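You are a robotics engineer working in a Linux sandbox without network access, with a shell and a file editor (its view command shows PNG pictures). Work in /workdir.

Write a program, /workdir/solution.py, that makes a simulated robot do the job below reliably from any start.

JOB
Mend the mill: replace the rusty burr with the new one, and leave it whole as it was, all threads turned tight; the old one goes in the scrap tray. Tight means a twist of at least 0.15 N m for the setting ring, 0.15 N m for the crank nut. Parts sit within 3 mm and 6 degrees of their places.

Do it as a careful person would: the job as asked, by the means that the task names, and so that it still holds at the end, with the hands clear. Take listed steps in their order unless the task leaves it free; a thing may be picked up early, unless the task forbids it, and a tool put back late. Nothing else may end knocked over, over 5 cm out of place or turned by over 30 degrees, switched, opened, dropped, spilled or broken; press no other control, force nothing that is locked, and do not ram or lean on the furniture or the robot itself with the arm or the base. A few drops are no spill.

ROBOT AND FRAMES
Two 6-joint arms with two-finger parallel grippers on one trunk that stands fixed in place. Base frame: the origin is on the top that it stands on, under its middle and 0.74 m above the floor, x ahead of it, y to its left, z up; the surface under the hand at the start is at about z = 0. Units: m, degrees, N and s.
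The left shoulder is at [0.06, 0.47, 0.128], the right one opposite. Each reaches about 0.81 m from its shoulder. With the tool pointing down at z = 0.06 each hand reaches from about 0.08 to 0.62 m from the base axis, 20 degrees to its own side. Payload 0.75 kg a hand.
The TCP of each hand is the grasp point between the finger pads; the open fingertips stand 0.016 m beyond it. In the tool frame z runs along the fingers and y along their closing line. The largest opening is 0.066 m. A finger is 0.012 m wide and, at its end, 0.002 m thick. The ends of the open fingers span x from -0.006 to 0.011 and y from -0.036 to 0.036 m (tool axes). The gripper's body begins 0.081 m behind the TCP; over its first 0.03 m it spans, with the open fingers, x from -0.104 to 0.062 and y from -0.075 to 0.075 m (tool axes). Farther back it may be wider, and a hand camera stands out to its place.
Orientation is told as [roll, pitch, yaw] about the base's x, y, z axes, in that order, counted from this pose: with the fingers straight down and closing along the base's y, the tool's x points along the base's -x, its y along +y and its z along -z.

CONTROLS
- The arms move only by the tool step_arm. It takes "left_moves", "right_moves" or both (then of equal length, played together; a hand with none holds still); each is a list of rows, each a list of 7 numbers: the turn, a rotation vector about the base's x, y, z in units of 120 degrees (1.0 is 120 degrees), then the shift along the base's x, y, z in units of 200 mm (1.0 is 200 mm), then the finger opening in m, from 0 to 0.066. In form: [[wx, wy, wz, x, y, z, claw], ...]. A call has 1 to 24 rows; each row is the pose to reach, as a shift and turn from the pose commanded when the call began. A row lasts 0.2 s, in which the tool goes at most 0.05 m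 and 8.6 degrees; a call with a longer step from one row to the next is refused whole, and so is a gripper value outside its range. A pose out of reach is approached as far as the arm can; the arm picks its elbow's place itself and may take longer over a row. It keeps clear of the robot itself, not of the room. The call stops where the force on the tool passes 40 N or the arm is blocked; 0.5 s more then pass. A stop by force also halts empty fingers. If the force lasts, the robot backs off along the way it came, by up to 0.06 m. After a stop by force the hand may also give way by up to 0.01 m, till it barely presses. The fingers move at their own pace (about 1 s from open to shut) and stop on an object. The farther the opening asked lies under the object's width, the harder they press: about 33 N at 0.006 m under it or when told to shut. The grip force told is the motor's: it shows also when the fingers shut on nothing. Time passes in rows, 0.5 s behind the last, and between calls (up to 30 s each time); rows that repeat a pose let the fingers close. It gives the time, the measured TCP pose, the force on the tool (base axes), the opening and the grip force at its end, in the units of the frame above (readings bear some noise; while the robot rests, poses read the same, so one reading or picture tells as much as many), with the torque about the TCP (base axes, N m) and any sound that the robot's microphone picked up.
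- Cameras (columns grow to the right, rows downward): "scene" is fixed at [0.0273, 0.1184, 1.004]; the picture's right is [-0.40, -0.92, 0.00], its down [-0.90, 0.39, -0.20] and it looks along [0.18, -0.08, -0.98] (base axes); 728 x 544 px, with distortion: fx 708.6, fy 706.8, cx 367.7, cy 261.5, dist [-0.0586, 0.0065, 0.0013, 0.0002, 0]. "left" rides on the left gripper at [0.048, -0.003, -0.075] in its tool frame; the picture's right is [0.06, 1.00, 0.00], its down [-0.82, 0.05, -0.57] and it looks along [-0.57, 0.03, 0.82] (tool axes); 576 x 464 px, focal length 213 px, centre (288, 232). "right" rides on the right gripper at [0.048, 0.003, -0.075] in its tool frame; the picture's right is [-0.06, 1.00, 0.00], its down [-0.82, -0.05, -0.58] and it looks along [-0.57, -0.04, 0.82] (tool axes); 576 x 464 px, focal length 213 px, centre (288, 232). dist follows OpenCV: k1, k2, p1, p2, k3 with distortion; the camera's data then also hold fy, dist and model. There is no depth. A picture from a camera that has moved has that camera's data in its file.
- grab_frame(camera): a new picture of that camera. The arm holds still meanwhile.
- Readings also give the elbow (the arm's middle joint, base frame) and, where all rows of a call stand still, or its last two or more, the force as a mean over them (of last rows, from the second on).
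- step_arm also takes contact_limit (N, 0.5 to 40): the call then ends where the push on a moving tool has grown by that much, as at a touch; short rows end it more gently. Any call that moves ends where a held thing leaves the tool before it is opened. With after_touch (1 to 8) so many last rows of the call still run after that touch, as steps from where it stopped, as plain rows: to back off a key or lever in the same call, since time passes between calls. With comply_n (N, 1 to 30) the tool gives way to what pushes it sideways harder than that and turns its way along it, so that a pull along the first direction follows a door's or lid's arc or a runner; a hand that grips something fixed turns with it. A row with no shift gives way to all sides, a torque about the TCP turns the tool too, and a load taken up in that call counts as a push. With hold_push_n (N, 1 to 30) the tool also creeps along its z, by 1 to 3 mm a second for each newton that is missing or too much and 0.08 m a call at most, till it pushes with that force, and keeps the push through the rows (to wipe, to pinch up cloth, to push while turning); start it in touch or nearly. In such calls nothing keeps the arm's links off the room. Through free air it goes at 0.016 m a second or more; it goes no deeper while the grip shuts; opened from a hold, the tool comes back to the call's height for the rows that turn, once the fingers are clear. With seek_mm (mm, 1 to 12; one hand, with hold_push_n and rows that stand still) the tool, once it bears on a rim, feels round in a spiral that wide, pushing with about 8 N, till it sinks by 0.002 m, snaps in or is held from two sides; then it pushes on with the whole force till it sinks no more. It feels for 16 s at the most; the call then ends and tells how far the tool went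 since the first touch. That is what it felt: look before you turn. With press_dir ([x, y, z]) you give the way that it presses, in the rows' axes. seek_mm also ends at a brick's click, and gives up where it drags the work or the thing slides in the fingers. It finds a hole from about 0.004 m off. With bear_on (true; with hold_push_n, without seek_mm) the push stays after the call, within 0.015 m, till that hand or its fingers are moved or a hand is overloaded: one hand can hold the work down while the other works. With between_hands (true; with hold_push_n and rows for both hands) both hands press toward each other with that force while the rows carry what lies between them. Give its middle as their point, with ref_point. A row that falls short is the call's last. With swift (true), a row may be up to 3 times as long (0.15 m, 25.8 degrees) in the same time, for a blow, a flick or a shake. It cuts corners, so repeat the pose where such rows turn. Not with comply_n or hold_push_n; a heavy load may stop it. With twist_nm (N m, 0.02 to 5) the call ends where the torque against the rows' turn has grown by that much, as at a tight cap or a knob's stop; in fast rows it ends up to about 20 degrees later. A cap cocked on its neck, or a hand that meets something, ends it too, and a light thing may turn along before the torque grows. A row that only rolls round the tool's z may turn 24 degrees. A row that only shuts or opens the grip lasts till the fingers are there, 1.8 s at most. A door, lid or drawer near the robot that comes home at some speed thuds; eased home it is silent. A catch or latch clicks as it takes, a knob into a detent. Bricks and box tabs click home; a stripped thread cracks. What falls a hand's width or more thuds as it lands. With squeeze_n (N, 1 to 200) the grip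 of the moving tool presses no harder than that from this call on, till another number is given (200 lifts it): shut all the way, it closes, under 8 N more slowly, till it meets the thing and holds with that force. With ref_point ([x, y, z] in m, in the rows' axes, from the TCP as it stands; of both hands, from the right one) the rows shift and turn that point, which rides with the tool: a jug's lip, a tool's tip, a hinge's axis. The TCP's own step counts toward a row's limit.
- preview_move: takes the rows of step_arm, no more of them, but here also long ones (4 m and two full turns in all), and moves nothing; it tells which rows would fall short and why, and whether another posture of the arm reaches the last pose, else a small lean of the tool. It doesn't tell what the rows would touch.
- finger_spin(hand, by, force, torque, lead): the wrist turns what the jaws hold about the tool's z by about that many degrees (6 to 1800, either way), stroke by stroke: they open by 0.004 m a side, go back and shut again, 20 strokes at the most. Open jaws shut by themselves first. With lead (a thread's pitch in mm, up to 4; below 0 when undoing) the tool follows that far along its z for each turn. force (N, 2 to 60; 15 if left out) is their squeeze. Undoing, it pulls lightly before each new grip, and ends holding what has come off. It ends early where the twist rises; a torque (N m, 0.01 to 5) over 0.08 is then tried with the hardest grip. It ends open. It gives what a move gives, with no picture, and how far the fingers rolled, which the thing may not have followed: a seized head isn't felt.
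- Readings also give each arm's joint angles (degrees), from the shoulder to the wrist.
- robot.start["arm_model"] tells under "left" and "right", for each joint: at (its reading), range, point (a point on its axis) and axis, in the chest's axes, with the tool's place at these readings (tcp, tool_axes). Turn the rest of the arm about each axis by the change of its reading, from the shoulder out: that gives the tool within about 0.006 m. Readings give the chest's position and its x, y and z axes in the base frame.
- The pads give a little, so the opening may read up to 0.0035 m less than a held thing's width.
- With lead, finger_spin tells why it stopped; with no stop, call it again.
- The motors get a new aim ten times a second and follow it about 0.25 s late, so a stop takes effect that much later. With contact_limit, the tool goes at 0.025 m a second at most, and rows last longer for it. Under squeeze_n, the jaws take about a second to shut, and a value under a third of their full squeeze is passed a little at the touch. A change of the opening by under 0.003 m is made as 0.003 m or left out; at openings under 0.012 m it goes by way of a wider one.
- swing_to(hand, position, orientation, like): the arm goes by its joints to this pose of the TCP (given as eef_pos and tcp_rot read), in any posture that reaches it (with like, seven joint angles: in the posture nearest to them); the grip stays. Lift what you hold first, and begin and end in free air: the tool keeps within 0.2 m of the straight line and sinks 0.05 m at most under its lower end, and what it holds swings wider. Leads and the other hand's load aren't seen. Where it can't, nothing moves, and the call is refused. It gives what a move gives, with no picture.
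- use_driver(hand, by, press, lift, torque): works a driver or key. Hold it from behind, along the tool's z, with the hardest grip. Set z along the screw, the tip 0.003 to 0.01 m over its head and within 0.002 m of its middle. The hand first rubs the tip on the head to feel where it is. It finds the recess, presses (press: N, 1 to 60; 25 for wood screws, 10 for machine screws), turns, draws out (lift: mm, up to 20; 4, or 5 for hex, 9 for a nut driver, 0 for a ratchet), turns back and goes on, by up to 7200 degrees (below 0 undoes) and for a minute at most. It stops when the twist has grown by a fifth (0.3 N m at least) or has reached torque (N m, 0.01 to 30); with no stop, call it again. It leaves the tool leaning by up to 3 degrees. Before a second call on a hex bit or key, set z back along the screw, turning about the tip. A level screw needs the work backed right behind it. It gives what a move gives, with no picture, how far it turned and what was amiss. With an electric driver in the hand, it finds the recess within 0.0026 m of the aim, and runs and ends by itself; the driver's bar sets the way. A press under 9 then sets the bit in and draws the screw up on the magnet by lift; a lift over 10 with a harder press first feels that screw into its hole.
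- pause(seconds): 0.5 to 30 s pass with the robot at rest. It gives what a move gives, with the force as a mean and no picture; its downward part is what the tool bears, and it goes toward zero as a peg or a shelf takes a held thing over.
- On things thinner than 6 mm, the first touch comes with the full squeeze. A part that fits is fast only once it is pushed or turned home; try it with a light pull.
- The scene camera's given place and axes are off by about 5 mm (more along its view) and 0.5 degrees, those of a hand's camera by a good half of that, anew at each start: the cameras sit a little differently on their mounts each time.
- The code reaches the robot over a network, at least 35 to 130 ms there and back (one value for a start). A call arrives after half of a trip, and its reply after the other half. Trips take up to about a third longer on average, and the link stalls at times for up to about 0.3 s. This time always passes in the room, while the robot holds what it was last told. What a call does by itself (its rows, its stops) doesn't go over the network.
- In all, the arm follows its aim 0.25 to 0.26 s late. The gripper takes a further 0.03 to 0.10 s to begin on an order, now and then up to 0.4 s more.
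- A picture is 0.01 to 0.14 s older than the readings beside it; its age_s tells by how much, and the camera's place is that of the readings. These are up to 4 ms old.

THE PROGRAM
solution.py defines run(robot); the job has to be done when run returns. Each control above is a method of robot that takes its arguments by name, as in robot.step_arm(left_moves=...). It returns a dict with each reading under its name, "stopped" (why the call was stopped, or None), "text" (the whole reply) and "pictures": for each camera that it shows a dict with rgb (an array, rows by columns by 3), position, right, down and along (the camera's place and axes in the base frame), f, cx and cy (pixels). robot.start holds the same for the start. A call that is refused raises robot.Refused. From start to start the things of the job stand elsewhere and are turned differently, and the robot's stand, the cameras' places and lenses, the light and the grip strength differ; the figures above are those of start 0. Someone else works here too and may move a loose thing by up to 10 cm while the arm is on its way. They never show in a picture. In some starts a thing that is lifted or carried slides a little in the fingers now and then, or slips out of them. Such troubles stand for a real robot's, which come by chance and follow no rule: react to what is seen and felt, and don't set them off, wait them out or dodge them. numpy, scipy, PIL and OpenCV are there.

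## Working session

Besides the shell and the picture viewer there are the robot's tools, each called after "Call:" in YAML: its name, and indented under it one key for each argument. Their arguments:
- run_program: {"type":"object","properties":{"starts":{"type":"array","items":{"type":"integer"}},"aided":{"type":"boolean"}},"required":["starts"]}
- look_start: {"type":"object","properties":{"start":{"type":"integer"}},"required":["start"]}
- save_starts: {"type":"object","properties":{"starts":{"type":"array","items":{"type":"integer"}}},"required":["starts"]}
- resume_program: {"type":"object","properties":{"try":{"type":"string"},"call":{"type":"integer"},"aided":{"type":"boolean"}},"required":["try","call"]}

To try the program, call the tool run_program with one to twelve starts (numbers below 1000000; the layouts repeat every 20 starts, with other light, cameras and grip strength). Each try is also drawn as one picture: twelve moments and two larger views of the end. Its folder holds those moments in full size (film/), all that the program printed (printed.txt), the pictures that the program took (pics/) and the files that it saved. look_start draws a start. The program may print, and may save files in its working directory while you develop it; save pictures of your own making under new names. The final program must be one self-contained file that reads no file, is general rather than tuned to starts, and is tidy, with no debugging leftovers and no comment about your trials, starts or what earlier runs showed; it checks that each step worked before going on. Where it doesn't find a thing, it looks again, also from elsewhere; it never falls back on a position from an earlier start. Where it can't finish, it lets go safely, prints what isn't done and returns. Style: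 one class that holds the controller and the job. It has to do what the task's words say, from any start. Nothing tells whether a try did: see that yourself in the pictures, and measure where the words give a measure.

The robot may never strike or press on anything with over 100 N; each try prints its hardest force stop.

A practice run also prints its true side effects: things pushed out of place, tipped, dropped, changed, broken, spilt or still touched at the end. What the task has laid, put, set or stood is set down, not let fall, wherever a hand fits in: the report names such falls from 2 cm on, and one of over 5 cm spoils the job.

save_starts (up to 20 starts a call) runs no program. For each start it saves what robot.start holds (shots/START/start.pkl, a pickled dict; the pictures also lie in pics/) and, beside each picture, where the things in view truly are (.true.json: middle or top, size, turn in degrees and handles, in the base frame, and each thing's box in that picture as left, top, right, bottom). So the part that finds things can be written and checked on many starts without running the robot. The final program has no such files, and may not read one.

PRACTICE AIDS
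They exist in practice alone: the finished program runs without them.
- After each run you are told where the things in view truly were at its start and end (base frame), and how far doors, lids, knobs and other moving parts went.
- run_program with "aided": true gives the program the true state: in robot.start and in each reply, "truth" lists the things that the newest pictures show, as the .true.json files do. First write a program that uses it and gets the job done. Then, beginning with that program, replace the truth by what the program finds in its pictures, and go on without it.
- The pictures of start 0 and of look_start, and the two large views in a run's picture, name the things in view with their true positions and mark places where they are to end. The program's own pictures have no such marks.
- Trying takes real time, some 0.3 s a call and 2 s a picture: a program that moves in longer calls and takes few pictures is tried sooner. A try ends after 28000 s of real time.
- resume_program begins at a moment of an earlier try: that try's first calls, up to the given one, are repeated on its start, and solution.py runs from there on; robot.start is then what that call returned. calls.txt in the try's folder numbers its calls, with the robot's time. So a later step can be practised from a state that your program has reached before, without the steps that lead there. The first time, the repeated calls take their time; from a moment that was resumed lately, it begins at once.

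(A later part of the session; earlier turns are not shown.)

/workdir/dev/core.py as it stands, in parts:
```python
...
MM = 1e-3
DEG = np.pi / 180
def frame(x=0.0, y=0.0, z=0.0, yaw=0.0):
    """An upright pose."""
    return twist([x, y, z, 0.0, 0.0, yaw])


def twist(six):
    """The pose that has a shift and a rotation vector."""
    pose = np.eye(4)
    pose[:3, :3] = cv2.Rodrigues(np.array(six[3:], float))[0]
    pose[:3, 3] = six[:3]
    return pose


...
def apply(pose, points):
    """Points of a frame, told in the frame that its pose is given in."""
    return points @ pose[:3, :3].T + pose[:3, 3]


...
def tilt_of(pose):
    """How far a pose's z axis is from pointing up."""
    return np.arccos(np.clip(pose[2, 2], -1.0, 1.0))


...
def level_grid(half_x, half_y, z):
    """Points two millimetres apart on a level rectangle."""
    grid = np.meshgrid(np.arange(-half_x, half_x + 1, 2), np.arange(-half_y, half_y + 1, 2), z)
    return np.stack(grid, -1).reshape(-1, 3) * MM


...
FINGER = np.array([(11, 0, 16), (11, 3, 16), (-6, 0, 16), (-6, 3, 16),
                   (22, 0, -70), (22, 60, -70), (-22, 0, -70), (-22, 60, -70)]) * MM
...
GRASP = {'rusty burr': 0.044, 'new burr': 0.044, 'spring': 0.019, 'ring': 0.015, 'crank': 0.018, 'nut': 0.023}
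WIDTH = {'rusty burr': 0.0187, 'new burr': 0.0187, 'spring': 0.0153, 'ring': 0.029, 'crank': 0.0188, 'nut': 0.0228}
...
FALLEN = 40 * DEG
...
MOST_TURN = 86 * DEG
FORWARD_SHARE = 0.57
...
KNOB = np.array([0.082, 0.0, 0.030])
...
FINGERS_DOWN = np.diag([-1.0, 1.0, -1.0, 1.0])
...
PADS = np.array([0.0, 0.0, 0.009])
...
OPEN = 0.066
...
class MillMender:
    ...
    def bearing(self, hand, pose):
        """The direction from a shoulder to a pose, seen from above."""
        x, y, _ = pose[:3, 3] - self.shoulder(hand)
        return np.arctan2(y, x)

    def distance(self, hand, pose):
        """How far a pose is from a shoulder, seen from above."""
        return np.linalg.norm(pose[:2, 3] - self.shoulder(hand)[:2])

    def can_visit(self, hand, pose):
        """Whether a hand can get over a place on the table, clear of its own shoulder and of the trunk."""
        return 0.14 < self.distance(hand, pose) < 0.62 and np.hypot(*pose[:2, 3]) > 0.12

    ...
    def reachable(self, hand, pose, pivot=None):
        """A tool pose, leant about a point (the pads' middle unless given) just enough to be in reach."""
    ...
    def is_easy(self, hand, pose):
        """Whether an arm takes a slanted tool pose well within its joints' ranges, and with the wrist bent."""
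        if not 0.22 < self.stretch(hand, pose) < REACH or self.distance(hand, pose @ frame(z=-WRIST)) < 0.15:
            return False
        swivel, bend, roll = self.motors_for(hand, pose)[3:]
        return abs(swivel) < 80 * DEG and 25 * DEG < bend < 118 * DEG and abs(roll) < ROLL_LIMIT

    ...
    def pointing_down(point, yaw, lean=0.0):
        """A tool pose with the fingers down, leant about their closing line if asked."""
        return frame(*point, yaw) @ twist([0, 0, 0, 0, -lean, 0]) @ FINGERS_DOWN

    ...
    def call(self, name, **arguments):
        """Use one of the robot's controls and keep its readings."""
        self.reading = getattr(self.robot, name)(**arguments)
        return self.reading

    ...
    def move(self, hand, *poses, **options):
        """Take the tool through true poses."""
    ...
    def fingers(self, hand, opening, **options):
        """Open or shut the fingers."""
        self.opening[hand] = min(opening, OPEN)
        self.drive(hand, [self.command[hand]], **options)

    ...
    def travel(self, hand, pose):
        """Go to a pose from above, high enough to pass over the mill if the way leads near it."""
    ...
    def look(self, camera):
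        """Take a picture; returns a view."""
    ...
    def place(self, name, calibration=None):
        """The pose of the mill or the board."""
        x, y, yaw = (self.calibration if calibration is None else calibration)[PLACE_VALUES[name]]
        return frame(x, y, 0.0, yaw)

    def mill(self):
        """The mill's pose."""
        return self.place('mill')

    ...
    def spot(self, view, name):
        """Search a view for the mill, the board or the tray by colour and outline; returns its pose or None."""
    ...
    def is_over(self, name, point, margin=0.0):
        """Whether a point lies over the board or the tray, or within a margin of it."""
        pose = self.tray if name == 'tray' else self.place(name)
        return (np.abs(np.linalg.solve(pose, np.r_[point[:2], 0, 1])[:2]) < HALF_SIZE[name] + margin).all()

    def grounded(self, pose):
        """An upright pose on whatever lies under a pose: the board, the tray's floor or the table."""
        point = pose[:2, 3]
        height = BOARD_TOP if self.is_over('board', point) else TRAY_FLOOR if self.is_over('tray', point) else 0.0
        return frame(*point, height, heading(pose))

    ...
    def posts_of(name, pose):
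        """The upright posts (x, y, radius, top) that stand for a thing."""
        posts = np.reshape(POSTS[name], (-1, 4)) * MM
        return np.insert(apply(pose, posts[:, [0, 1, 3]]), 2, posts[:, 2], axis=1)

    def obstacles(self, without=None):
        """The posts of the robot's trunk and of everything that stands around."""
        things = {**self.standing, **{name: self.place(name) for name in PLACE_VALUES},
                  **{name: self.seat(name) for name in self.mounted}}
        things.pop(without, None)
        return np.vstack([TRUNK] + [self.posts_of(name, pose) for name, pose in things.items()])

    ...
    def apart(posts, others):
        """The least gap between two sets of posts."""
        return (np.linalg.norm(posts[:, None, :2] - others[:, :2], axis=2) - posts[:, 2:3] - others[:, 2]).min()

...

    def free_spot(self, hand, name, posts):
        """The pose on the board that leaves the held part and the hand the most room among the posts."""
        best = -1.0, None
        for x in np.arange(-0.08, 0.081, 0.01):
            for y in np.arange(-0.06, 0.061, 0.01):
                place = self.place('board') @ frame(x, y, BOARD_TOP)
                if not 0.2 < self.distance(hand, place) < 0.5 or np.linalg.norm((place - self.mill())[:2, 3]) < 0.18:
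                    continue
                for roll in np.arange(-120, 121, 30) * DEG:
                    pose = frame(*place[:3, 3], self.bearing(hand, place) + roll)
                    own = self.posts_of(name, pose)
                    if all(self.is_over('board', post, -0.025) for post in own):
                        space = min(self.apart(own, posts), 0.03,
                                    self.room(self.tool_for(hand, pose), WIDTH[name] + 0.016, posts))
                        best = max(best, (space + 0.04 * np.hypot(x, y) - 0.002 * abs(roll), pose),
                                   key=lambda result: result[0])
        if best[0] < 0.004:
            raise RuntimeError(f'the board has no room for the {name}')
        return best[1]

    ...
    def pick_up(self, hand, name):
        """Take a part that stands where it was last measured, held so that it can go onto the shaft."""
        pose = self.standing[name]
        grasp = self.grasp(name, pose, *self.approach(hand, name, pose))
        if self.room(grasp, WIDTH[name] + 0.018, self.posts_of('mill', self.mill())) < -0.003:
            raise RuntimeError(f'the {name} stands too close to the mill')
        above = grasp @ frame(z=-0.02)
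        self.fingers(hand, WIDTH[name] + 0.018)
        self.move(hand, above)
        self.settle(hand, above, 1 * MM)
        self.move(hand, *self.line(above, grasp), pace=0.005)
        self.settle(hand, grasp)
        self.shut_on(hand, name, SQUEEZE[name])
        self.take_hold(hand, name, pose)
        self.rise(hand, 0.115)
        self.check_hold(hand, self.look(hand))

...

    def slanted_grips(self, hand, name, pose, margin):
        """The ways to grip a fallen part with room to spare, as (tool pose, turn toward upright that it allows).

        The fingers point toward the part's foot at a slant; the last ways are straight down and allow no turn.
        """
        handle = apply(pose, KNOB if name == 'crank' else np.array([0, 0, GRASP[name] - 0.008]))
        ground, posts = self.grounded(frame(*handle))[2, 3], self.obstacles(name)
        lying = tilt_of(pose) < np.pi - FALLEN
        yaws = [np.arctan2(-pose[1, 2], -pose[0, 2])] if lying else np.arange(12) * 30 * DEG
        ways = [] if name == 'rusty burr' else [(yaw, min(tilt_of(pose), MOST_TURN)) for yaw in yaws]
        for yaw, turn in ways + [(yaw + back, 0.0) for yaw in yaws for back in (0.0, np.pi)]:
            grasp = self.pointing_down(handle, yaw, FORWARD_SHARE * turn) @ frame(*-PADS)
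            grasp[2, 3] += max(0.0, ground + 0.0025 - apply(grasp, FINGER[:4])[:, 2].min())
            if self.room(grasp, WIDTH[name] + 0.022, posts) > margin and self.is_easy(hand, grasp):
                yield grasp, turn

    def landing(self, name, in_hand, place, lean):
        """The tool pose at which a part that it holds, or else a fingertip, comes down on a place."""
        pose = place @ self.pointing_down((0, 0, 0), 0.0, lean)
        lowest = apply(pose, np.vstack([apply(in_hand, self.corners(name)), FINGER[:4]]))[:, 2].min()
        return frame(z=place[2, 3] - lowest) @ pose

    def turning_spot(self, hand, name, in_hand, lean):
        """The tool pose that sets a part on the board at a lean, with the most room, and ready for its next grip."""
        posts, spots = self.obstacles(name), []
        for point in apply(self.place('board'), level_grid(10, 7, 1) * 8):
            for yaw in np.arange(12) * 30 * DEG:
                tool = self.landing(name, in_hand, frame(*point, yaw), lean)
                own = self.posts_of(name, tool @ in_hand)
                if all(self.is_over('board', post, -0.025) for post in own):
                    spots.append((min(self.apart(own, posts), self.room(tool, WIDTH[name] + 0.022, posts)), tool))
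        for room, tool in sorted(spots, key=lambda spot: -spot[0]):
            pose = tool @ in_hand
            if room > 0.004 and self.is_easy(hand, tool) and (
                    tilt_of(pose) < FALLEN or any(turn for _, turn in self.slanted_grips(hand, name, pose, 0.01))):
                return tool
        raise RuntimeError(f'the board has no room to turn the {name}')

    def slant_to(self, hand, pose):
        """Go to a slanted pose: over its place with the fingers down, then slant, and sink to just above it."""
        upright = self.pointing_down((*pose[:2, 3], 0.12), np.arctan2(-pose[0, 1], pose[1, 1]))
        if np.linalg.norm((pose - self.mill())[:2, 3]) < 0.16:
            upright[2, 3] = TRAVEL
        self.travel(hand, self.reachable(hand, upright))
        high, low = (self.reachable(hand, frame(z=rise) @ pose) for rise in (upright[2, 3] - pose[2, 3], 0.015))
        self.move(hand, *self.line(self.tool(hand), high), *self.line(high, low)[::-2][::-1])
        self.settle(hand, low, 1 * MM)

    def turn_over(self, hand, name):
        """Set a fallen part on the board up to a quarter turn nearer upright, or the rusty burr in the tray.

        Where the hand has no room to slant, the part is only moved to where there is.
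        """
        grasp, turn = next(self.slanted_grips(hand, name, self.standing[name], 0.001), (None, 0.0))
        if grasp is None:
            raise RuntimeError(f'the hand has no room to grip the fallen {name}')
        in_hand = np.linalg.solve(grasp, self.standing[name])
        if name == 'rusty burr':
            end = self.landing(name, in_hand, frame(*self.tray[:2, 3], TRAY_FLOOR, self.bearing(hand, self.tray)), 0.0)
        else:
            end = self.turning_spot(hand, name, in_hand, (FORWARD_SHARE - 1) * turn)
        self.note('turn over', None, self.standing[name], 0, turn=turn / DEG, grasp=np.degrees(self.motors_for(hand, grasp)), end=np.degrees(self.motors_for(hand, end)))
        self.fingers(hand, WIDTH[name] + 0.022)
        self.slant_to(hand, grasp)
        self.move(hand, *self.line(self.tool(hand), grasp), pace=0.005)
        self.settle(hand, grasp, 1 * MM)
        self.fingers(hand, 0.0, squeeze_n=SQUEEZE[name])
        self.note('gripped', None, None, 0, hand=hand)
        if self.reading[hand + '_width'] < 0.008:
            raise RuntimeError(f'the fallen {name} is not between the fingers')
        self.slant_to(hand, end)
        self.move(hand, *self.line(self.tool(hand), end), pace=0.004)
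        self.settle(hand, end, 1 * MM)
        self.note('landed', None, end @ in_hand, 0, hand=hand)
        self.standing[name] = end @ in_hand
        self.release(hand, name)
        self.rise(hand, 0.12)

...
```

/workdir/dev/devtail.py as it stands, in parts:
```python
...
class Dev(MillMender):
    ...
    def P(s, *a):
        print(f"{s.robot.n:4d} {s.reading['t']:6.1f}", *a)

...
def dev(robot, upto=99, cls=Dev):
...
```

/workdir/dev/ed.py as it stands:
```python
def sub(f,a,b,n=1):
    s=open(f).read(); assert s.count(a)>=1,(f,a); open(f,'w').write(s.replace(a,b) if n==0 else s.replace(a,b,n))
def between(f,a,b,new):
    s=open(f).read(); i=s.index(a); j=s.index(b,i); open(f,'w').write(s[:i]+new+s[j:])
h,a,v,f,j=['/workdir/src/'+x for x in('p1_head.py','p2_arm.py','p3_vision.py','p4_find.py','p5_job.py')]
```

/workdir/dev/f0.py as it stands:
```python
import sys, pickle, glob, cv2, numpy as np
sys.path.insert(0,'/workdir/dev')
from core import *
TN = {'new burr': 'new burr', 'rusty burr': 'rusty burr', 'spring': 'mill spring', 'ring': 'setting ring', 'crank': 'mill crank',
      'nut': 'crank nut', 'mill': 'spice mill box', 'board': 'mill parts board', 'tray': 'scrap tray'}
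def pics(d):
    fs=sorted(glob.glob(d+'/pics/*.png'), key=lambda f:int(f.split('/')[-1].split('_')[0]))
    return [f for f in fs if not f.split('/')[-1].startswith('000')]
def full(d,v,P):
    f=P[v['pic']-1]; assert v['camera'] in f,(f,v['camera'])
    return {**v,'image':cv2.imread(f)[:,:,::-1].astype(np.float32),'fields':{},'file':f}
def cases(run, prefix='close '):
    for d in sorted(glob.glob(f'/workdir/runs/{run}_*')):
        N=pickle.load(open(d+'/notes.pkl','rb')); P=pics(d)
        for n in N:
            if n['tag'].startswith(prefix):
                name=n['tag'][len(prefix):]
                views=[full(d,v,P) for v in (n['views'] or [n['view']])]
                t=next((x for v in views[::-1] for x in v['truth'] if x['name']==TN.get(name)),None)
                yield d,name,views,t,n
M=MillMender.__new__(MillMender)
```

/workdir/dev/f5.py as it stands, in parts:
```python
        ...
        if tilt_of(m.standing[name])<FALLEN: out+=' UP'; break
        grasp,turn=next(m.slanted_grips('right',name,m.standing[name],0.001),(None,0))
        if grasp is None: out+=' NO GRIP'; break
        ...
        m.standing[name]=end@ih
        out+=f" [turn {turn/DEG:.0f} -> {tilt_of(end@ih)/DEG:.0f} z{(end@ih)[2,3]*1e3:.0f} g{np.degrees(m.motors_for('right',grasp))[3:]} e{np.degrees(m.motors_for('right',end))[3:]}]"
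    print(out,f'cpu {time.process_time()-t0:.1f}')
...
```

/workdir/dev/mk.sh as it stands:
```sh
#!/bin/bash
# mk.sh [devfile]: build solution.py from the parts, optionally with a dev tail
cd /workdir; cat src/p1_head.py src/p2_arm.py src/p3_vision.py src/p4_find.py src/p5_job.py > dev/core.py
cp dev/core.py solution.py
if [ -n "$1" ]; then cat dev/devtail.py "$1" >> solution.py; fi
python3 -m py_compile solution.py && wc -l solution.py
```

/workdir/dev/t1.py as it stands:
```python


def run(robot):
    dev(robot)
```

View /workdir/v/ng.png

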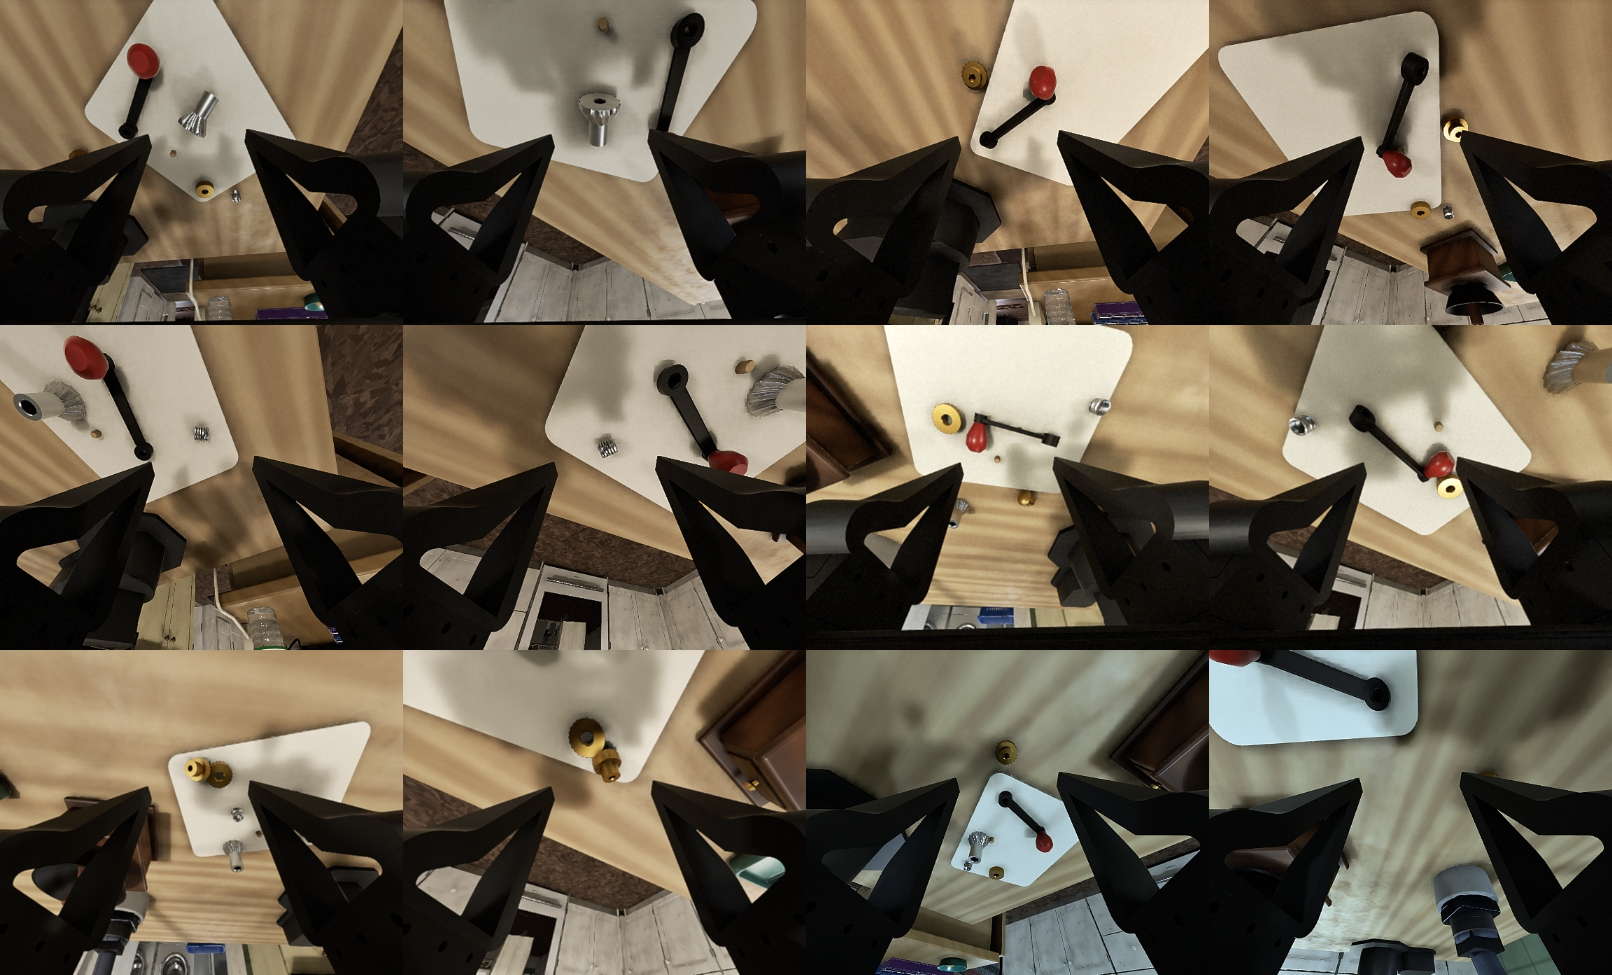

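```bash
cd /workdir; cat > /tmp/e.py <<'EOF'
exec(open('/workdir/dev/ed.py').read())
between(j,'    def slanted_grips(','    def landing(','''    def slanted_grips(self, hand, name, pose):
        """The ways to grip a fallen part, as (room for the hand, turn toward upright that it allows, tool pose).

        The fingers point toward the part's foot at a slant; the last ways are straight down and allow no turn.
        """
        handle = apply(pose, KNOB if name == 'crank' else np.array([0, 0, GRASP[name] - 0.008]))
        ground, posts = self.grounded(frame(*handle))[2, 3], self.obstacles(name)
        lying = tilt_of(pose) < np.pi - FALLEN
        yaws = [np.arctan2(-pose[1, 2], -pose[0, 2])] if lying else np.arange(12) * 30 * DEG
        ways = [] if name == 'rusty burr' else [(yaw, min(tilt_of(pose), MOST_TURN)) for yaw in yaws]
        for yaw, turn in ways + [(yaw + back, 0.0) for yaw in yaws for back in (0.0, np.pi)]:
            grasp = self.pointing_down(handle, yaw, FORWARD_SHARE * turn) @ frame(*-PADS)
            grasp[2, 3] += max(0.0, ground + 0.0025 - apply(grasp, FINGER[:4])[:, 2].min())
            if self.is_easy(hand, grasp) and self.clears_mill(name, grasp):
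                yield self.room(grasp, WIDTH[name] + 0.022, posts), turn, grasp

''')
between(j,'    def turning_spot(','    def slant_to(','''    def turning_spot(self, hand, name, in_hand, lean):
        """The tool pose that sets a part on the board at a lean, with the most room for this grip and the next."""
        posts, spots = self.obstacles(name), []
        for point in apply(self.place('board'), level_grid(10, 7, 1) * 8):
            for yaw in np.arange(12) * 30 * DEG:
                tool = self.landing(name, in_hand, frame(*point, yaw), lean)
                own = self.posts_of(name, tool @ in_hand)
                if all(self.is_over('board', post, -0.025) for post in own):
                    spots.append((min(self.apart(own, posts), self.room(tool, WIDTH[name] + 0.022, posts)), tool))
        most, best = 0.0, None
        for room, tool in sorted(spots, key=lambda spot: -spot[0]):
            if room > most and self.is_easy(hand, tool):
                if tilt_of(tool @ in_hand) > FALLEN:
                    ahead = [space for space, turn, _ in self.slanted_grips(hand, name, tool @ in_hand) if turn]
                    room = min(room, max(ahead + [1 * MM]))
                if room > most:
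                    most, best = room, tool
        if best is None:
            raise RuntimeError(f'the board has no room to turn the {name}')
        return best

''')
sub(j,'''        grasp, turn = next(self.slanted_grips(hand, name, self.standing[name], 0.001), (None, 0.0))
        if grasp is None:
            raise RuntimeError(f'the hand has no room to grip the fallen {name}')
''','''        grips = list(self.slanted_grips(hand, name, self.standing[name]))
        if not grips:
            raise RuntimeError(f'the hand has no way to grip the fallen {name}')
        _, turn, grasp = max(grips, key=lambda grip: min(grip[0], 0.01) + (0.009 if grip[1] else 0.0))
''')
sub(j,'''        if self.room(grasp, WIDTH[name] + 0.018, self.posts_of('mill', self.mill())) < -0.003:
''','''        if not self.clears_mill(name, grasp):
''')
sub(j,'''    def free_spot(''','''    def clears_mill(self, name, pose):
        """Whether the hand has room beside the mill at a pose, with the fingers open round a part."""
        return self.room(pose, WIDTH[name] + 0.018, self.posts_of('mill', self.mill())) > -0.003

    def free_spot(''')
EOF
python3 /tmp/e.py; dev/mk.sh dev/t1.py
python3 - <<'EOF'
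s=open('/workdir/dev/f5.py').read()
s=s.replace("grasp,turn=next(m.slanted_grips('right',name,m.standing[name],0.001),(None,0))","room,turn,grasp=max(m.slanted_grips('right',name,m.standing[name]),key=lambda grip: min(grip[0], 0.01) + (0.009 if grip[1] else 0.0),default=(0,0,None))").replace('[turn {turn','[r{room*1e3:.0f} turn {turn')
open('/workdir/dev/f5.py','w').write(s)
EOF
python3 dev/f5.py
```

```text
1829 solution.py
100 nut      T71 merit 0.55 mill 252 dist 253: [r72 turn 0 -> 70 z16 g[-2. 45. 54.] e[  -2.   50. -125.]] [r1000 turn 70 -> 0 z8 g[  21.   84. -149.] e[18. 76. 34.]] UP cpu 0.3
100 spring   T90 merit 0.33 mill 135 dist 371: [r14 turn 0 -> 91 z16 g[ -2.  52. 145.] e[  -2.   57. -135.]] [r117 turn 86 -> 5 z7 g[  23.  109. -147.] e[18. 95. 32.]] UP cpu 0.4
100 crank    T78 merit 0.28 mill 419 dist 292: [r100 turn 0 -> 83 z19 g[ -2.  45. -20.] e[-2. 46. 66.]] [r38 turn 83 -> 0 z8 g[-57.  60. 148.] e[35. 63. 46.]] UP cpu 0.4
101 nut      T180 merit 0.64 mill 274 dist 213: [r62 turn 86 -> 93 z21 g[-38.  73. 157.] e[67. 28. 78.]] [r16 turn 86 -> 7 z9 g[-19. 110. 159.] e[13. 99. 21.]] UP cpu 0.6
101 new burr T101 merit 0.38 mill 228 dist 339: [r-4 turn 0 -> 99 z25 g[ 0. 55. -5.] e[  0.  51. 124.]] [r11 turn 86 -> 13 z12 g[  67.   56. -137.] e[13. 95. 21.]] UP cpu 1.1
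104 nut      T180 merit 0.59 mill 278 dist 262: [r30 turn 86 -> 93 z21 g[-67.  57. 146.] e[27. 81. 39.]] [r17 turn 86 -> 7 z9 g[-62.  61. 132.] e[-48.  57. -61.]] UP cpu 0.6
104 crank    T53 merit 0.34 mill 345 dist 203: [r-4 turn 64 -> 0 z8 g[-30.  74. 143.] e[ 34.  31. 111.]] UP cpu 0.2
106 nut      T180 merit 0.54 mill 158 dist 344: [r24 turn 86 -> 93 z21 g[-53.  70. 141.] e[-28.  76. -29.]] [r12 turn 86 -> 7 z9 g[  59.   59. -143.] e[19. 77. 27.]] UP cpu 0.5
106 spring   T90 merit 0.33 mill 303 dist 267: [r-12 turn 86 -> 3 z7 g[  27.   84. -152.] e[-28.  76. -28.]] UP cpu 0.2
108 nut      T140 merit 0.30 mill 169 dist 423: [r4 turn 0 -> 179 z31 g[ -2.  57. 141.] e[  -2.   49. -119.]] [r18 turn 86 -> 95 z22 g[  63.   54. -136.] e[23. 79. 34.]] [r-1 turn 0 -> 95 z22 g[  -2.   49. -120.] e[-2. 50. 34.]] [r1000 turn 86 -> 9 z9 g[  15.  101. -160.] e[36. 64. 49.]] UP cpu 1.6
108 spring   T90 merit 0.27 mill 389 dist 416: [r65 turn 0 -> 90 z15 g[-2. 55. -4.] e[-2. 50. 57.]] [r15 turn 86 -> 4 z7 g[  27.   92. -148.] e[22. 81. 34.]] UP cpu 0.8
109 nut      T180 merit 0.56 mill 340 dist 208: [r29 turn 86 -> 93 z21 g[  41.   66. -153.] e[-32.  89. -41.]] [r8 turn 86 -> 7 z9 g[  58.   58. -128.] e[18. 90. 34.]] UP cpu 0.7
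110 nut      T71 merit 0.57 mill 461 dist 282: [r76 turn 0 -> 71 z16 g[ 1. 48. 38.] e[   1.   54. -140.]] [r1000 turn 71 -> 0 z8 g[  21.   94. -157.] e[18. 84. 25.]] UP cpu 0.3
110 spring   T90 merit 0.16 mill 267 dist 355: [r83 turn 0 -> 90 z15 g[  1.  52. 122.] e[   1.   55. -146.]] [r19 turn 86 -> 4 z7 g[  21.  107. -159.] e[18. 95. 22.]] UP cpu 1.0
111 crank    T78 merit 0.22 mill 297 dist 255: [r1000 turn 85 -> 0 z8 g[  44.   77. -143.] e[-24.  77. -36.]] UP cpu 0.2
113 nut      T180 merit 0.00 mill 271 dist 273: [r92 turn 86 -> 94 z22 g[-41.  69. 151.] e[-35.  65. -44.]] [r9 turn 86 -> 8 z9 g[  48.   73. -139.] e[16. 88. 20.]] UP cpu 0.7
113 crank    T78 merit 0.33 mill 243 dist 282: [r5 turn 81 -> 0 z8 g[  56.   61. -132.] e[50. 50. 62.]] UP cpu 0.2
115 nut      T72 merit 0.44 mill 289 dist 206: [r8 turn 0 -> 73 z16 g[ 5. 44.  8.] e[ 5. 49. 60.]] [r1000 turn 73 -> 0 z8 g[  31.   83. -148.] e[27. 74. 36.]] UP cpu 0.4
115 crank    T78 merit 0.28 mill 279 dist 280: [r-0 turn 80 -> 0 z8 g[-56.  54. 136.] e[45. 59. 56.]] UP cpu 0.2
119 nut      T72 merit 0.72 mill 254 dist 407: [r4 turn 73 -> 0 z8 g[-63.  41. 119.] e[30. 68. 50.]] UP cpu 0.2
119 spring   T90 merit 0.20 mill 243 dist 252: [r60 turn 0 -> 90 z15 g[  1.  42. -34.] e[ 1. 46. 55.]] [r36 turn 86 -> 4 z7 g[-70.  51. 142.] e[-57.  41. -57.]] UP cpu 0.7
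119 crank    T78 merit 0.23 mill 260 dist 235: [r91 turn 78 -> 0 z8 g[-59.  52. 141.] e[-4. 91. -6.]] UP cpu 0.2
```

```bash
cd /workdir; cat > dev/t4.py <<'EOF'


class Drop(Dev):
    """Practice only: lets each part go once on its way, to exercise the recovery."""
    def drop(s, hand, name, goal):
        done = s.__dict__.setdefault('dropped', set())
        if name in done or name == 'ring': return
        done.add(name)
        rng = np.random.default_rng(int(s.calibration[30] * 1e5) % 1000 + len(done))
        start = s.tool(hand)
        far = s.mill() if name != 'rusty burr' else s.tray
        base = start[:2, 3] if name != 'rusty burr' else s.mill()[:2, 3]
        for _ in range(200):
            p = base + rng.uniform(0, 1) * (far[:2, 3] - base) + rng.normal(0, 0.015, 2)
            if np.linalg.norm(p - s.mill()[:2, 3]) > 0.13 and s.can_visit(hand, frame(*p)) and (name != 'rusty burr' or not s.is_over('tray', p, 0.03)): break
        natural = name == 'nut' or rng.random() < 0.25
        yaw = s.bearing(hand, frame(*p)) + rng.uniform(-1.5, 1.5)
        if not natural:
            posts = s.obstacles()
            for _ in range(300):
                if s.apart(np.array([[*p, 0.01, 0]]), posts[posts[:, 3] > 0.02]) > 0.075 and 0.22 < s.distance(hand, frame(*p)) < 0.48: break
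                p = base + rng.uniform(0, 1) * (far[:2, 3] - base) + rng.normal(0, 0.04, 2)
            yaw = s.bearing(hand, frame(*p)) + rng.uniform(-1.5, 1.5)
        s.travel(hand, s.reachable(hand, s.pointing_down((*p, 0.22 if natural else 0.14), yaw)))
        if not natural:
            goal = s.pointing_down((*p, 0.085), yaw, rng.uniform(40, 55) * DEG)
            if name == 'crank': goal = frame(*p, 0.09, yaw) @ twist([0, 0, 0, rng.choice([-45, 45]) * DEG, 0, 0]) @ FINGERS_DOWN
            if s.room(goal, OPEN, s.obstacles()) > 0.005: s.move(hand, s.reachable(hand, goal), rest=1)
        s.fingers(hand, OPEN); s.call('pause', seconds=2)
        s.move(hand, s.reachable(hand, s.pointing_down((*p, 0.22), yaw)))
        s.fingers(hand, 0.0)
        v = s.look('scene')
        s.P('DROP', name, 'natural' if natural else 'tilted', np.round(p, 3).tolist(), [(x['centre'], x['tilt']) for x in v['truth'] if x['name'] == TN[name]])
        raise RuntimeError('practice drop')

    def slip_on(s, hand, name):
        s.drop(hand, name, None)
        Dev.slip_on(s, hand, name)

    def over_tray(s, hand):
        s.drop(hand, 'rusty burr', None)
        return Dev.over_tray(s, hand)


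def run(robot):
    dev(robot, 99, Drop)
EOF
dev/mk.sh dev/t4.py
```

```text
1871 solution.py
```

Call:
run_program:
  starts: [210,208,124,205,101,106,109,113]
  aided: true

```text
start 210: the program ran to its end; ended at 1959 s after 1479 calls; force stops 0; side effects: none; picture: runs/049_start210/film.png
truly, at the start (base frame, m): spice mill box middle [0.373, -0.006, 0.08], turned 110.0 degrees; new burr middle [0.322, -0.179, 0.029], turned -177.0 degrees; mill crank middle [0.359, 0.033, 0.157], turned 110.0 degrees; setting ring middle [0.373, -0.006, 0.132], turned 110.0 degrees; crank nut middle [0.373, -0.006, 0.161], turned 110.0 degrees; rusty burr middle [0.373, -0.006, 0.091], turned 110.0 degrees; scrap tray top [0.346, 0.182, 0.004], turned 126.0 degrees; scrap tray middle [0.346, 0.182, 0.012], turned 126.0 degrees; mill parts board middle [0.366, -0.291, 0.009], turned 77.0 degrees
truly, at the end (base frame, m): spice mill box middle [0.372, -0.008, 0.08], turned 111.0 degrees; new burr middle [0.372, -0.008, 0.091], turned -125.0 degrees; mill crank middle [0.357, 0.031, 0.157], turned 110.0 degrees; setting ring middle [0.372, -0.008, 0.132], turned 172.0 degrees; crank nut middle [0.372, -0.008, 0.161], turned -51.0 degrees; rusty burr middle [0.364, 0.157, 0.018], turned 95.0 degrees; scrap tray top [0.346, 0.182, 0.004], turned 126.0 degrees; mill parts board middle [0.367, -0.291, 0.009], turned 77.0 degrees; water bottle middle [0.35, -0.76, 0.167], turned -90.0 degrees; scrap tray middle [0.346, 0.182, 0.012], turned 126.0 degrees
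recover at call 495
recover at call 538
recover at call 643
recover at call 791
recover at call 1084
recover at call 1170

start 208: the program ran to its end; ended at 1618 s after 1265 calls; force stops 1, the hardest at 41 N; side effects: none; picture: runs/049_start208/film.png
truly, at the start (base frame, m): spice mill box middle [0.22, -0.029, 0.08], turned 88.0 degrees; new burr middle [0.205, -0.213, 0.029], turned -116.0 degrees; mill spring middle [0.22, -0.029, 0.12], turned 88.0 degrees; mill crank middle [0.221, 0.013, 0.157], turned 88.0 degrees; setting ring middle [0.22, -0.029, 0.132], turned 88.0 degrees; crank nut middle [0.22, -0.029, 0.161], turned 88.0 degrees; rusty burr middle [0.22, -0.029, 0.091], turned 88.0 degrees; scrap tray top [0.314, 0.157, 0.004], turned 96.0 degrees; scrap tray middle [0.314, 0.157, 0.012], turned 96.0 degrees; mill parts board middle [0.284, -0.235, 0.009], turned 104.0 degrees
truly, at the end (base frame, m): spice mill box middle [0.22, -0.028, 0.08], turned 88.0 degrees; new burr middle [0.221, -0.027, 0.091], turned 176.0 degrees; mill spring middle [0.22, -0.027, 0.12], turned 70.0 degrees; mill crank middle [0.223, 0.014, 0.157], turned 87.0 degrees; setting ring middle [0.22, -0.028, 0.132], turned 24.0 degrees; crank nut middle [0.22, -0.028, 0.161], turned 58.0 degrees; rusty burr middle [0.312, 0.122, 0.025], turned 127.0 degrees; scrap tray top [0.314, 0.156, 0.004], turned 96.0 degrees; water bottle middle [0.25, -0.76, 0.167], turned -90.0 degrees; mill parts board middle [0.285, -0.235, 0.009], turned 104.0 degrees; scrap tray middle [0.314, 0.156, 0.012], turned 96.0 degrees
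recover at call 498
recover at call 530
recover at call 614
recover at call 861
recover at call 901
recover at call 1024

start 124: the program ran to its end; ended at 1587 s after 1248 calls; force stops 0; side effects: none; picture: runs/049_start124/film.png
truly, at the start (base frame, m): spice mill box middle [0.341, -0.011, 0.08], turned 88.0 degrees; new burr middle [0.334, -0.295, 0.029], turned 15.0 degrees; mill crank middle [0.343, 0.031, 0.157], turned 88.0 degrees; setting ring middle [0.341, -0.011, 0.132], turned 88.0 degrees; crank nut middle [0.341, -0.011, 0.161], turned 88.0 degrees; rusty burr middle [0.341, -0.011, 0.091], turned 88.0 degrees; scrap tray top [0.272, 0.171, 0.004], turned 114.0 degrees; scrap tray middle [0.272, 0.171, 0.012], turned 114.0 degrees; mill parts board middle [0.294, -0.296, 0.009], turned 55.0 degrees
truly, at the end (base frame, m): spice mill box middle [0.342, -0.011, 0.08], turned 86.0 degrees; new burr middle [0.342, -0.011, 0.091], turned -27.0 degrees; mill spring middle [0.342, -0.011, 0.12], turned 21.0 degrees; mill crank middle [0.346, 0.031, 0.157], turned 84.0 degrees; setting ring middle [0.342, -0.011, 0.132], turned 136.0 degrees; crank nut middle [0.342, -0.011, 0.161], turned 75.0 degrees; rusty burr middle [0.239, 0.192, 0.018], turned 95.0 degrees; scrap tray top [0.269, 0.171, 0.004], turned 115.0 degrees; mill parts board middle [0.294, -0.298, 0.009], turned 55.0 degrees; water bottle middle [0.25, -0.76, 0.167], turned -90.0 degrees; scrap tray middle [0.269, 0.171, 0.012], turned 115.0 degrees
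recover at call 463
recover at call 499
recover at call 591
recover at call 850
recover at call 948

start 205: the program ran to its end; ended at 1366 s after 950 calls; force stops 0; side effects: ml burr old was dropped, not set down; picture: runs/049_start205/film.png
truly, at the start (base frame, m): spice mill box middle [0.252, 0.02, 0.08], turned 71.0 degrees; new burr middle [0.307, -0.28, 0.029], turned -79.0 degrees; mill spring middle [0.252, 0.02, 0.12], turned 71.0 degrees; mill crank middle [0.266, 0.06, 0.157], turned 71.0 degrees; setting ring middle [0.252, 0.02, 0.132], turned 71.0 degrees; crank nut middle [0.252, 0.02, 0.161], turned 71.0 degrees; rusty burr middle [0.252, 0.02, 0.091], turned 71.0 degrees; scrap tray top [0.321, 0.179, 0.004], turned 80.0 degrees; scrap tray middle [0.321, 0.179, 0.012], turned 80.0 degrees; mill parts board middle [0.306, -0.312, 0.009], turned 114.0 degrees
truly, at the end (base frame, m): spice mill box middle [0.252, 0.02, 0.08], turned 71.0 degrees; new burr middle [0.337, 0.02, 0.013], turned 143.0 degrees; mill spring middle [0.221, -0.264, 0.016], turned 54.0 degrees; mill crank middle [0.316, -0.381, 0.028], turned 47.0 degrees; setting ring middle [0.331, -0.214, 0.013], turned 120.0 degrees; crank nut middle [0.396, -0.361, 0.02], turned -15.0 degrees; rusty burr middle [0.297, 0.213, 0.017], turned -12.0 degrees; scrap tray top [0.32, 0.18, 0.004], turned 80.0 degrees; mill parts board middle [0.307, -0.313, 0.009], turned 114.0 degrees; water bottle middle [0.25, -0.76, 0.167], turned -90.0 degrees; scrap tray middle [0.32, 0.18, 0.012], turned 80.0 degrees
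recover at call 489
recover at call 528
recover at call 651
recover at call 748
recover at call 836
recover at call 941
FAILED

start 101: the program ran to its end; ended at 1661 s after 1348 calls; force stops 0; side effects: none; picture: runs/049_start101/film.png
truly, at the start (base frame, m): spice mill box middle [0.265, -0.03, 0.08], turned 73.0 degrees; new burr middle [0.318, -0.282, 0.029], turned 8.0 degrees; mill spring middle [0.265, -0.03, 0.12], turned 73.0 degrees; mill crank middle [0.278, 0.011, 0.157], turned 73.0 degrees; setting ring middle [0.265, -0.03, 0.132], turned 73.0 degrees; crank nut middle [0.265, -0.03, 0.161], turned 73.0 degrees; rusty burr middle [0.265, -0.03, 0.091], turned 73.0 degrees; scrap tray top [0.288, 0.174, 0.004], turned 70.0 degrees; scrap tray middle [0.288, 0.174, 0.012], turned 70.0 degrees; mill parts board middle [0.32, -0.264, 0.009], turned 123.0 degrees
truly, at the end (base frame, m): spice mill box middle [0.266, -0.029, 0.08], turned 73.0 degrees; new burr middle [0.266, -0.029, 0.091], turned 9.0 degrees; mill spring middle [0.266, -0.028, 0.12], turned -140.0 degrees; mill crank middle [0.278, 0.011, 0.157], turned 73.0 degrees; setting ring middle [0.266, -0.029, 0.132], turned 144.0 degrees; crank nut middle [0.266, -0.029, 0.161], turned 50.0 degrees; rusty burr middle [0.269, 0.147, 0.018], turned -112.0 degrees; scrap tray top [0.288, 0.174, 0.004], turned 70.0 degrees; water bottle middle [0.3, -0.76, 0.167], turned -90.0 degrees; mill parts board middle [0.32, -0.264, 0.009], turned 123.0 degrees; scrap tray middle [0.288, 0.174, 0.012], turned 70.0 degrees
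recover at call 500
recover at call 537
recover at call 654
recover at call 965
recover at call 1061

start 106: the program ran to its end; ended at 2551 s after 1404 calls; force stops 0; side effects: none; picture: runs/049_start106/film.png
truly, at the start (base frame, m): spice mill box middle [0.236, -0.053, 0.08], turned 51.0 degrees; new burr middle [0.201, -0.255, 0.029], turned 107.0 degrees; mill crank middle [0.263, -0.021, 0.157], turned 51.0 degrees; setting ring middle [0.236, -0.053, 0.132], turned 51.0 degrees; crank nut middle [0.236, -0.053, 0.161], turned 51.0 degrees; rusty burr middle [0.236, -0.053, 0.091], turned 51.0 degrees; scrap tray top [0.293, 0.122, 0.004], turned 78.0 degrees; scrap tray middle [0.293, 0.122, 0.012], turned 78.0 degrees; mill parts board middle [0.245, -0.297, 0.009], turned 83.0 degrees
truly, at the end (base frame, m): spice mill box middle [0.237, -0.053, 0.08], turned 51.0 degrees; new burr middle [0.237, -0.052, 0.091], turned 169.0 degrees; mill spring middle [0.237, -0.052, 0.12], turned -6.0 degrees; mill crank middle [0.237, -0.162, 0.051], turned -87.0 degrees; setting ring middle [0.237, -0.053, 0.132], turned 86.0 degrees; crank nut middle [0.294, -0.383, 0.02], turned -57.0 degrees; rusty burr middle [0.294, 0.118, 0.025], turned 76.0 degrees; scrap tray top [0.293, 0.122, 0.004], turned 78.0 degrees; mill parts board middle [0.245, -0.297, 0.009], turned 83.0 degrees; water bottle middle [0.2, -0.76, 0.167], turned -90.0 degrees; scrap tray middle [0.293, 0.122, 0.012], turned 78.0 degrees
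recover at call 483
recover at call 568
recover at call 667
recover at call 884
recover at call 1015
recover at call 1149
recover at call 1256
recover at call 1395
FAILED

start 109: the program ran to its end; ended at 1244 s after 897 calls; force stops 0; side effects: none; picture: runs/049_start109/film.png
truly, at the start (base frame, m): spice mill box middle [0.213, 0.007, 0.08], turned 36.0 degrees; new burr middle [0.373, -0.187, 0.029], turned 19.0 degrees; mill spring middle [0.213, 0.007, 0.12], turned 36.0 degrees; mill crank middle [0.247, 0.032, 0.157], turned 36.0 degrees; setting ring middle [0.213, 0.007, 0.132], turned 36.0 degrees; crank nut middle [0.213, 0.007, 0.161], turned 36.0 degrees; rusty burr middle [0.213, 0.007, 0.091], turned 36.0 degrees; scrap tray top [0.314, 0.174, 0.004], turned 90.0 degrees; scrap tray middle [0.314, 0.174, 0.012], turned 90.0 degrees; mill parts board middle [0.366, -0.244, 0.009], turned 87.0 degrees
truly, at the end (base frame, m): spice mill box middle [0.213, 0.007, 0.08], turned 36.0 degrees; new burr middle [0.413, -0.259, 0.022], turned 65.0 degrees; mill spring middle [0.31, -0.16, 0.016], turned -16.0 degrees; mill crank middle [0.338, -0.299, 0.028], turned 32.0 degrees; setting ring middle [0.43, -0.165, 0.013], turned 53.0 degrees; crank nut middle [0.422, -0.325, 0.02], turned -61.0 degrees; rusty burr middle [0.317, 0.184, 0.018], turned -4.0 degrees; scrap tray top [0.314, 0.173, 0.004], turned 90.0 degrees; water bottle middle [0.25, -0.76, 0.167], turned -90.0 degrees; mill parts board middle [0.366, -0.244, 0.009], turned 87.0 degrees; scrap tray middle [0.314, 0.173, 0.012], turned 90.0 degrees
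recover at call 451
recover at call 514
recover at call 550
recover at call 638
recover at call 724
recover at call 802
recover at call 888
FAILED

start 113: the program ran to its end; ended at 1909 s after 1428 calls; force stops 0; side effects: none; picture: runs/049_start113/film.png
truly, at the start (base frame, m): spice mill box middle [0.276, -0.026, 0.08], turned 19.0 degrees; new burr middle [0.224, -0.319, 0.029], turned -178.0 degrees; mill spring middle [0.276, -0.026, 0.12], turned 19.0 degrees; mill crank middle [0.316, -0.013, 0.157], turned 19.0 degrees; setting ring middle [0.276, -0.026, 0.132], turned 19.0 degrees; crank nut middle [0.276, -0.026, 0.161], turned 19.0 degrees; rusty burr middle [0.276, -0.026, 0.091], turned 19.0 degrees; scrap tray top [0.298, 0.153, 0.004], turned 63.0 degrees; scrap tray middle [0.298, 0.153, 0.012], turned 63.0 degrees; mill parts board middle [0.279, -0.285, 0.009], turned 112.0 degrees
truly, at the end (base frame, m): spice mill box middle [0.276, -0.025, 0.08], turned 19.0 degrees; new burr middle [0.277, -0.025, 0.091], turned -176.0 degrees; mill crank middle [0.316, -0.012, 0.157], turned 18.0 degrees; setting ring middle [0.276, -0.025, 0.132], turned 78.0 degrees; crank nut middle [0.276, -0.025, 0.161], turned 93.0 degrees; rusty burr middle [0.318, 0.151, 0.025], turned 86.0 degrees; scrap tray top [0.298, 0.153, 0.004], turned 63.0 degrees; mill parts board middle [0.279, -0.283, 0.009], turned 111.0 degrees; water bottle middle [0.25, -0.76, 0.167], turned -90.0 degrees; scrap tray middle [0.298, 0.153, 0.012], turned 63.0 degrees
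recover at call 502
recover at call 539
recover at call 629
recover at call 946
recover at call 1097
```

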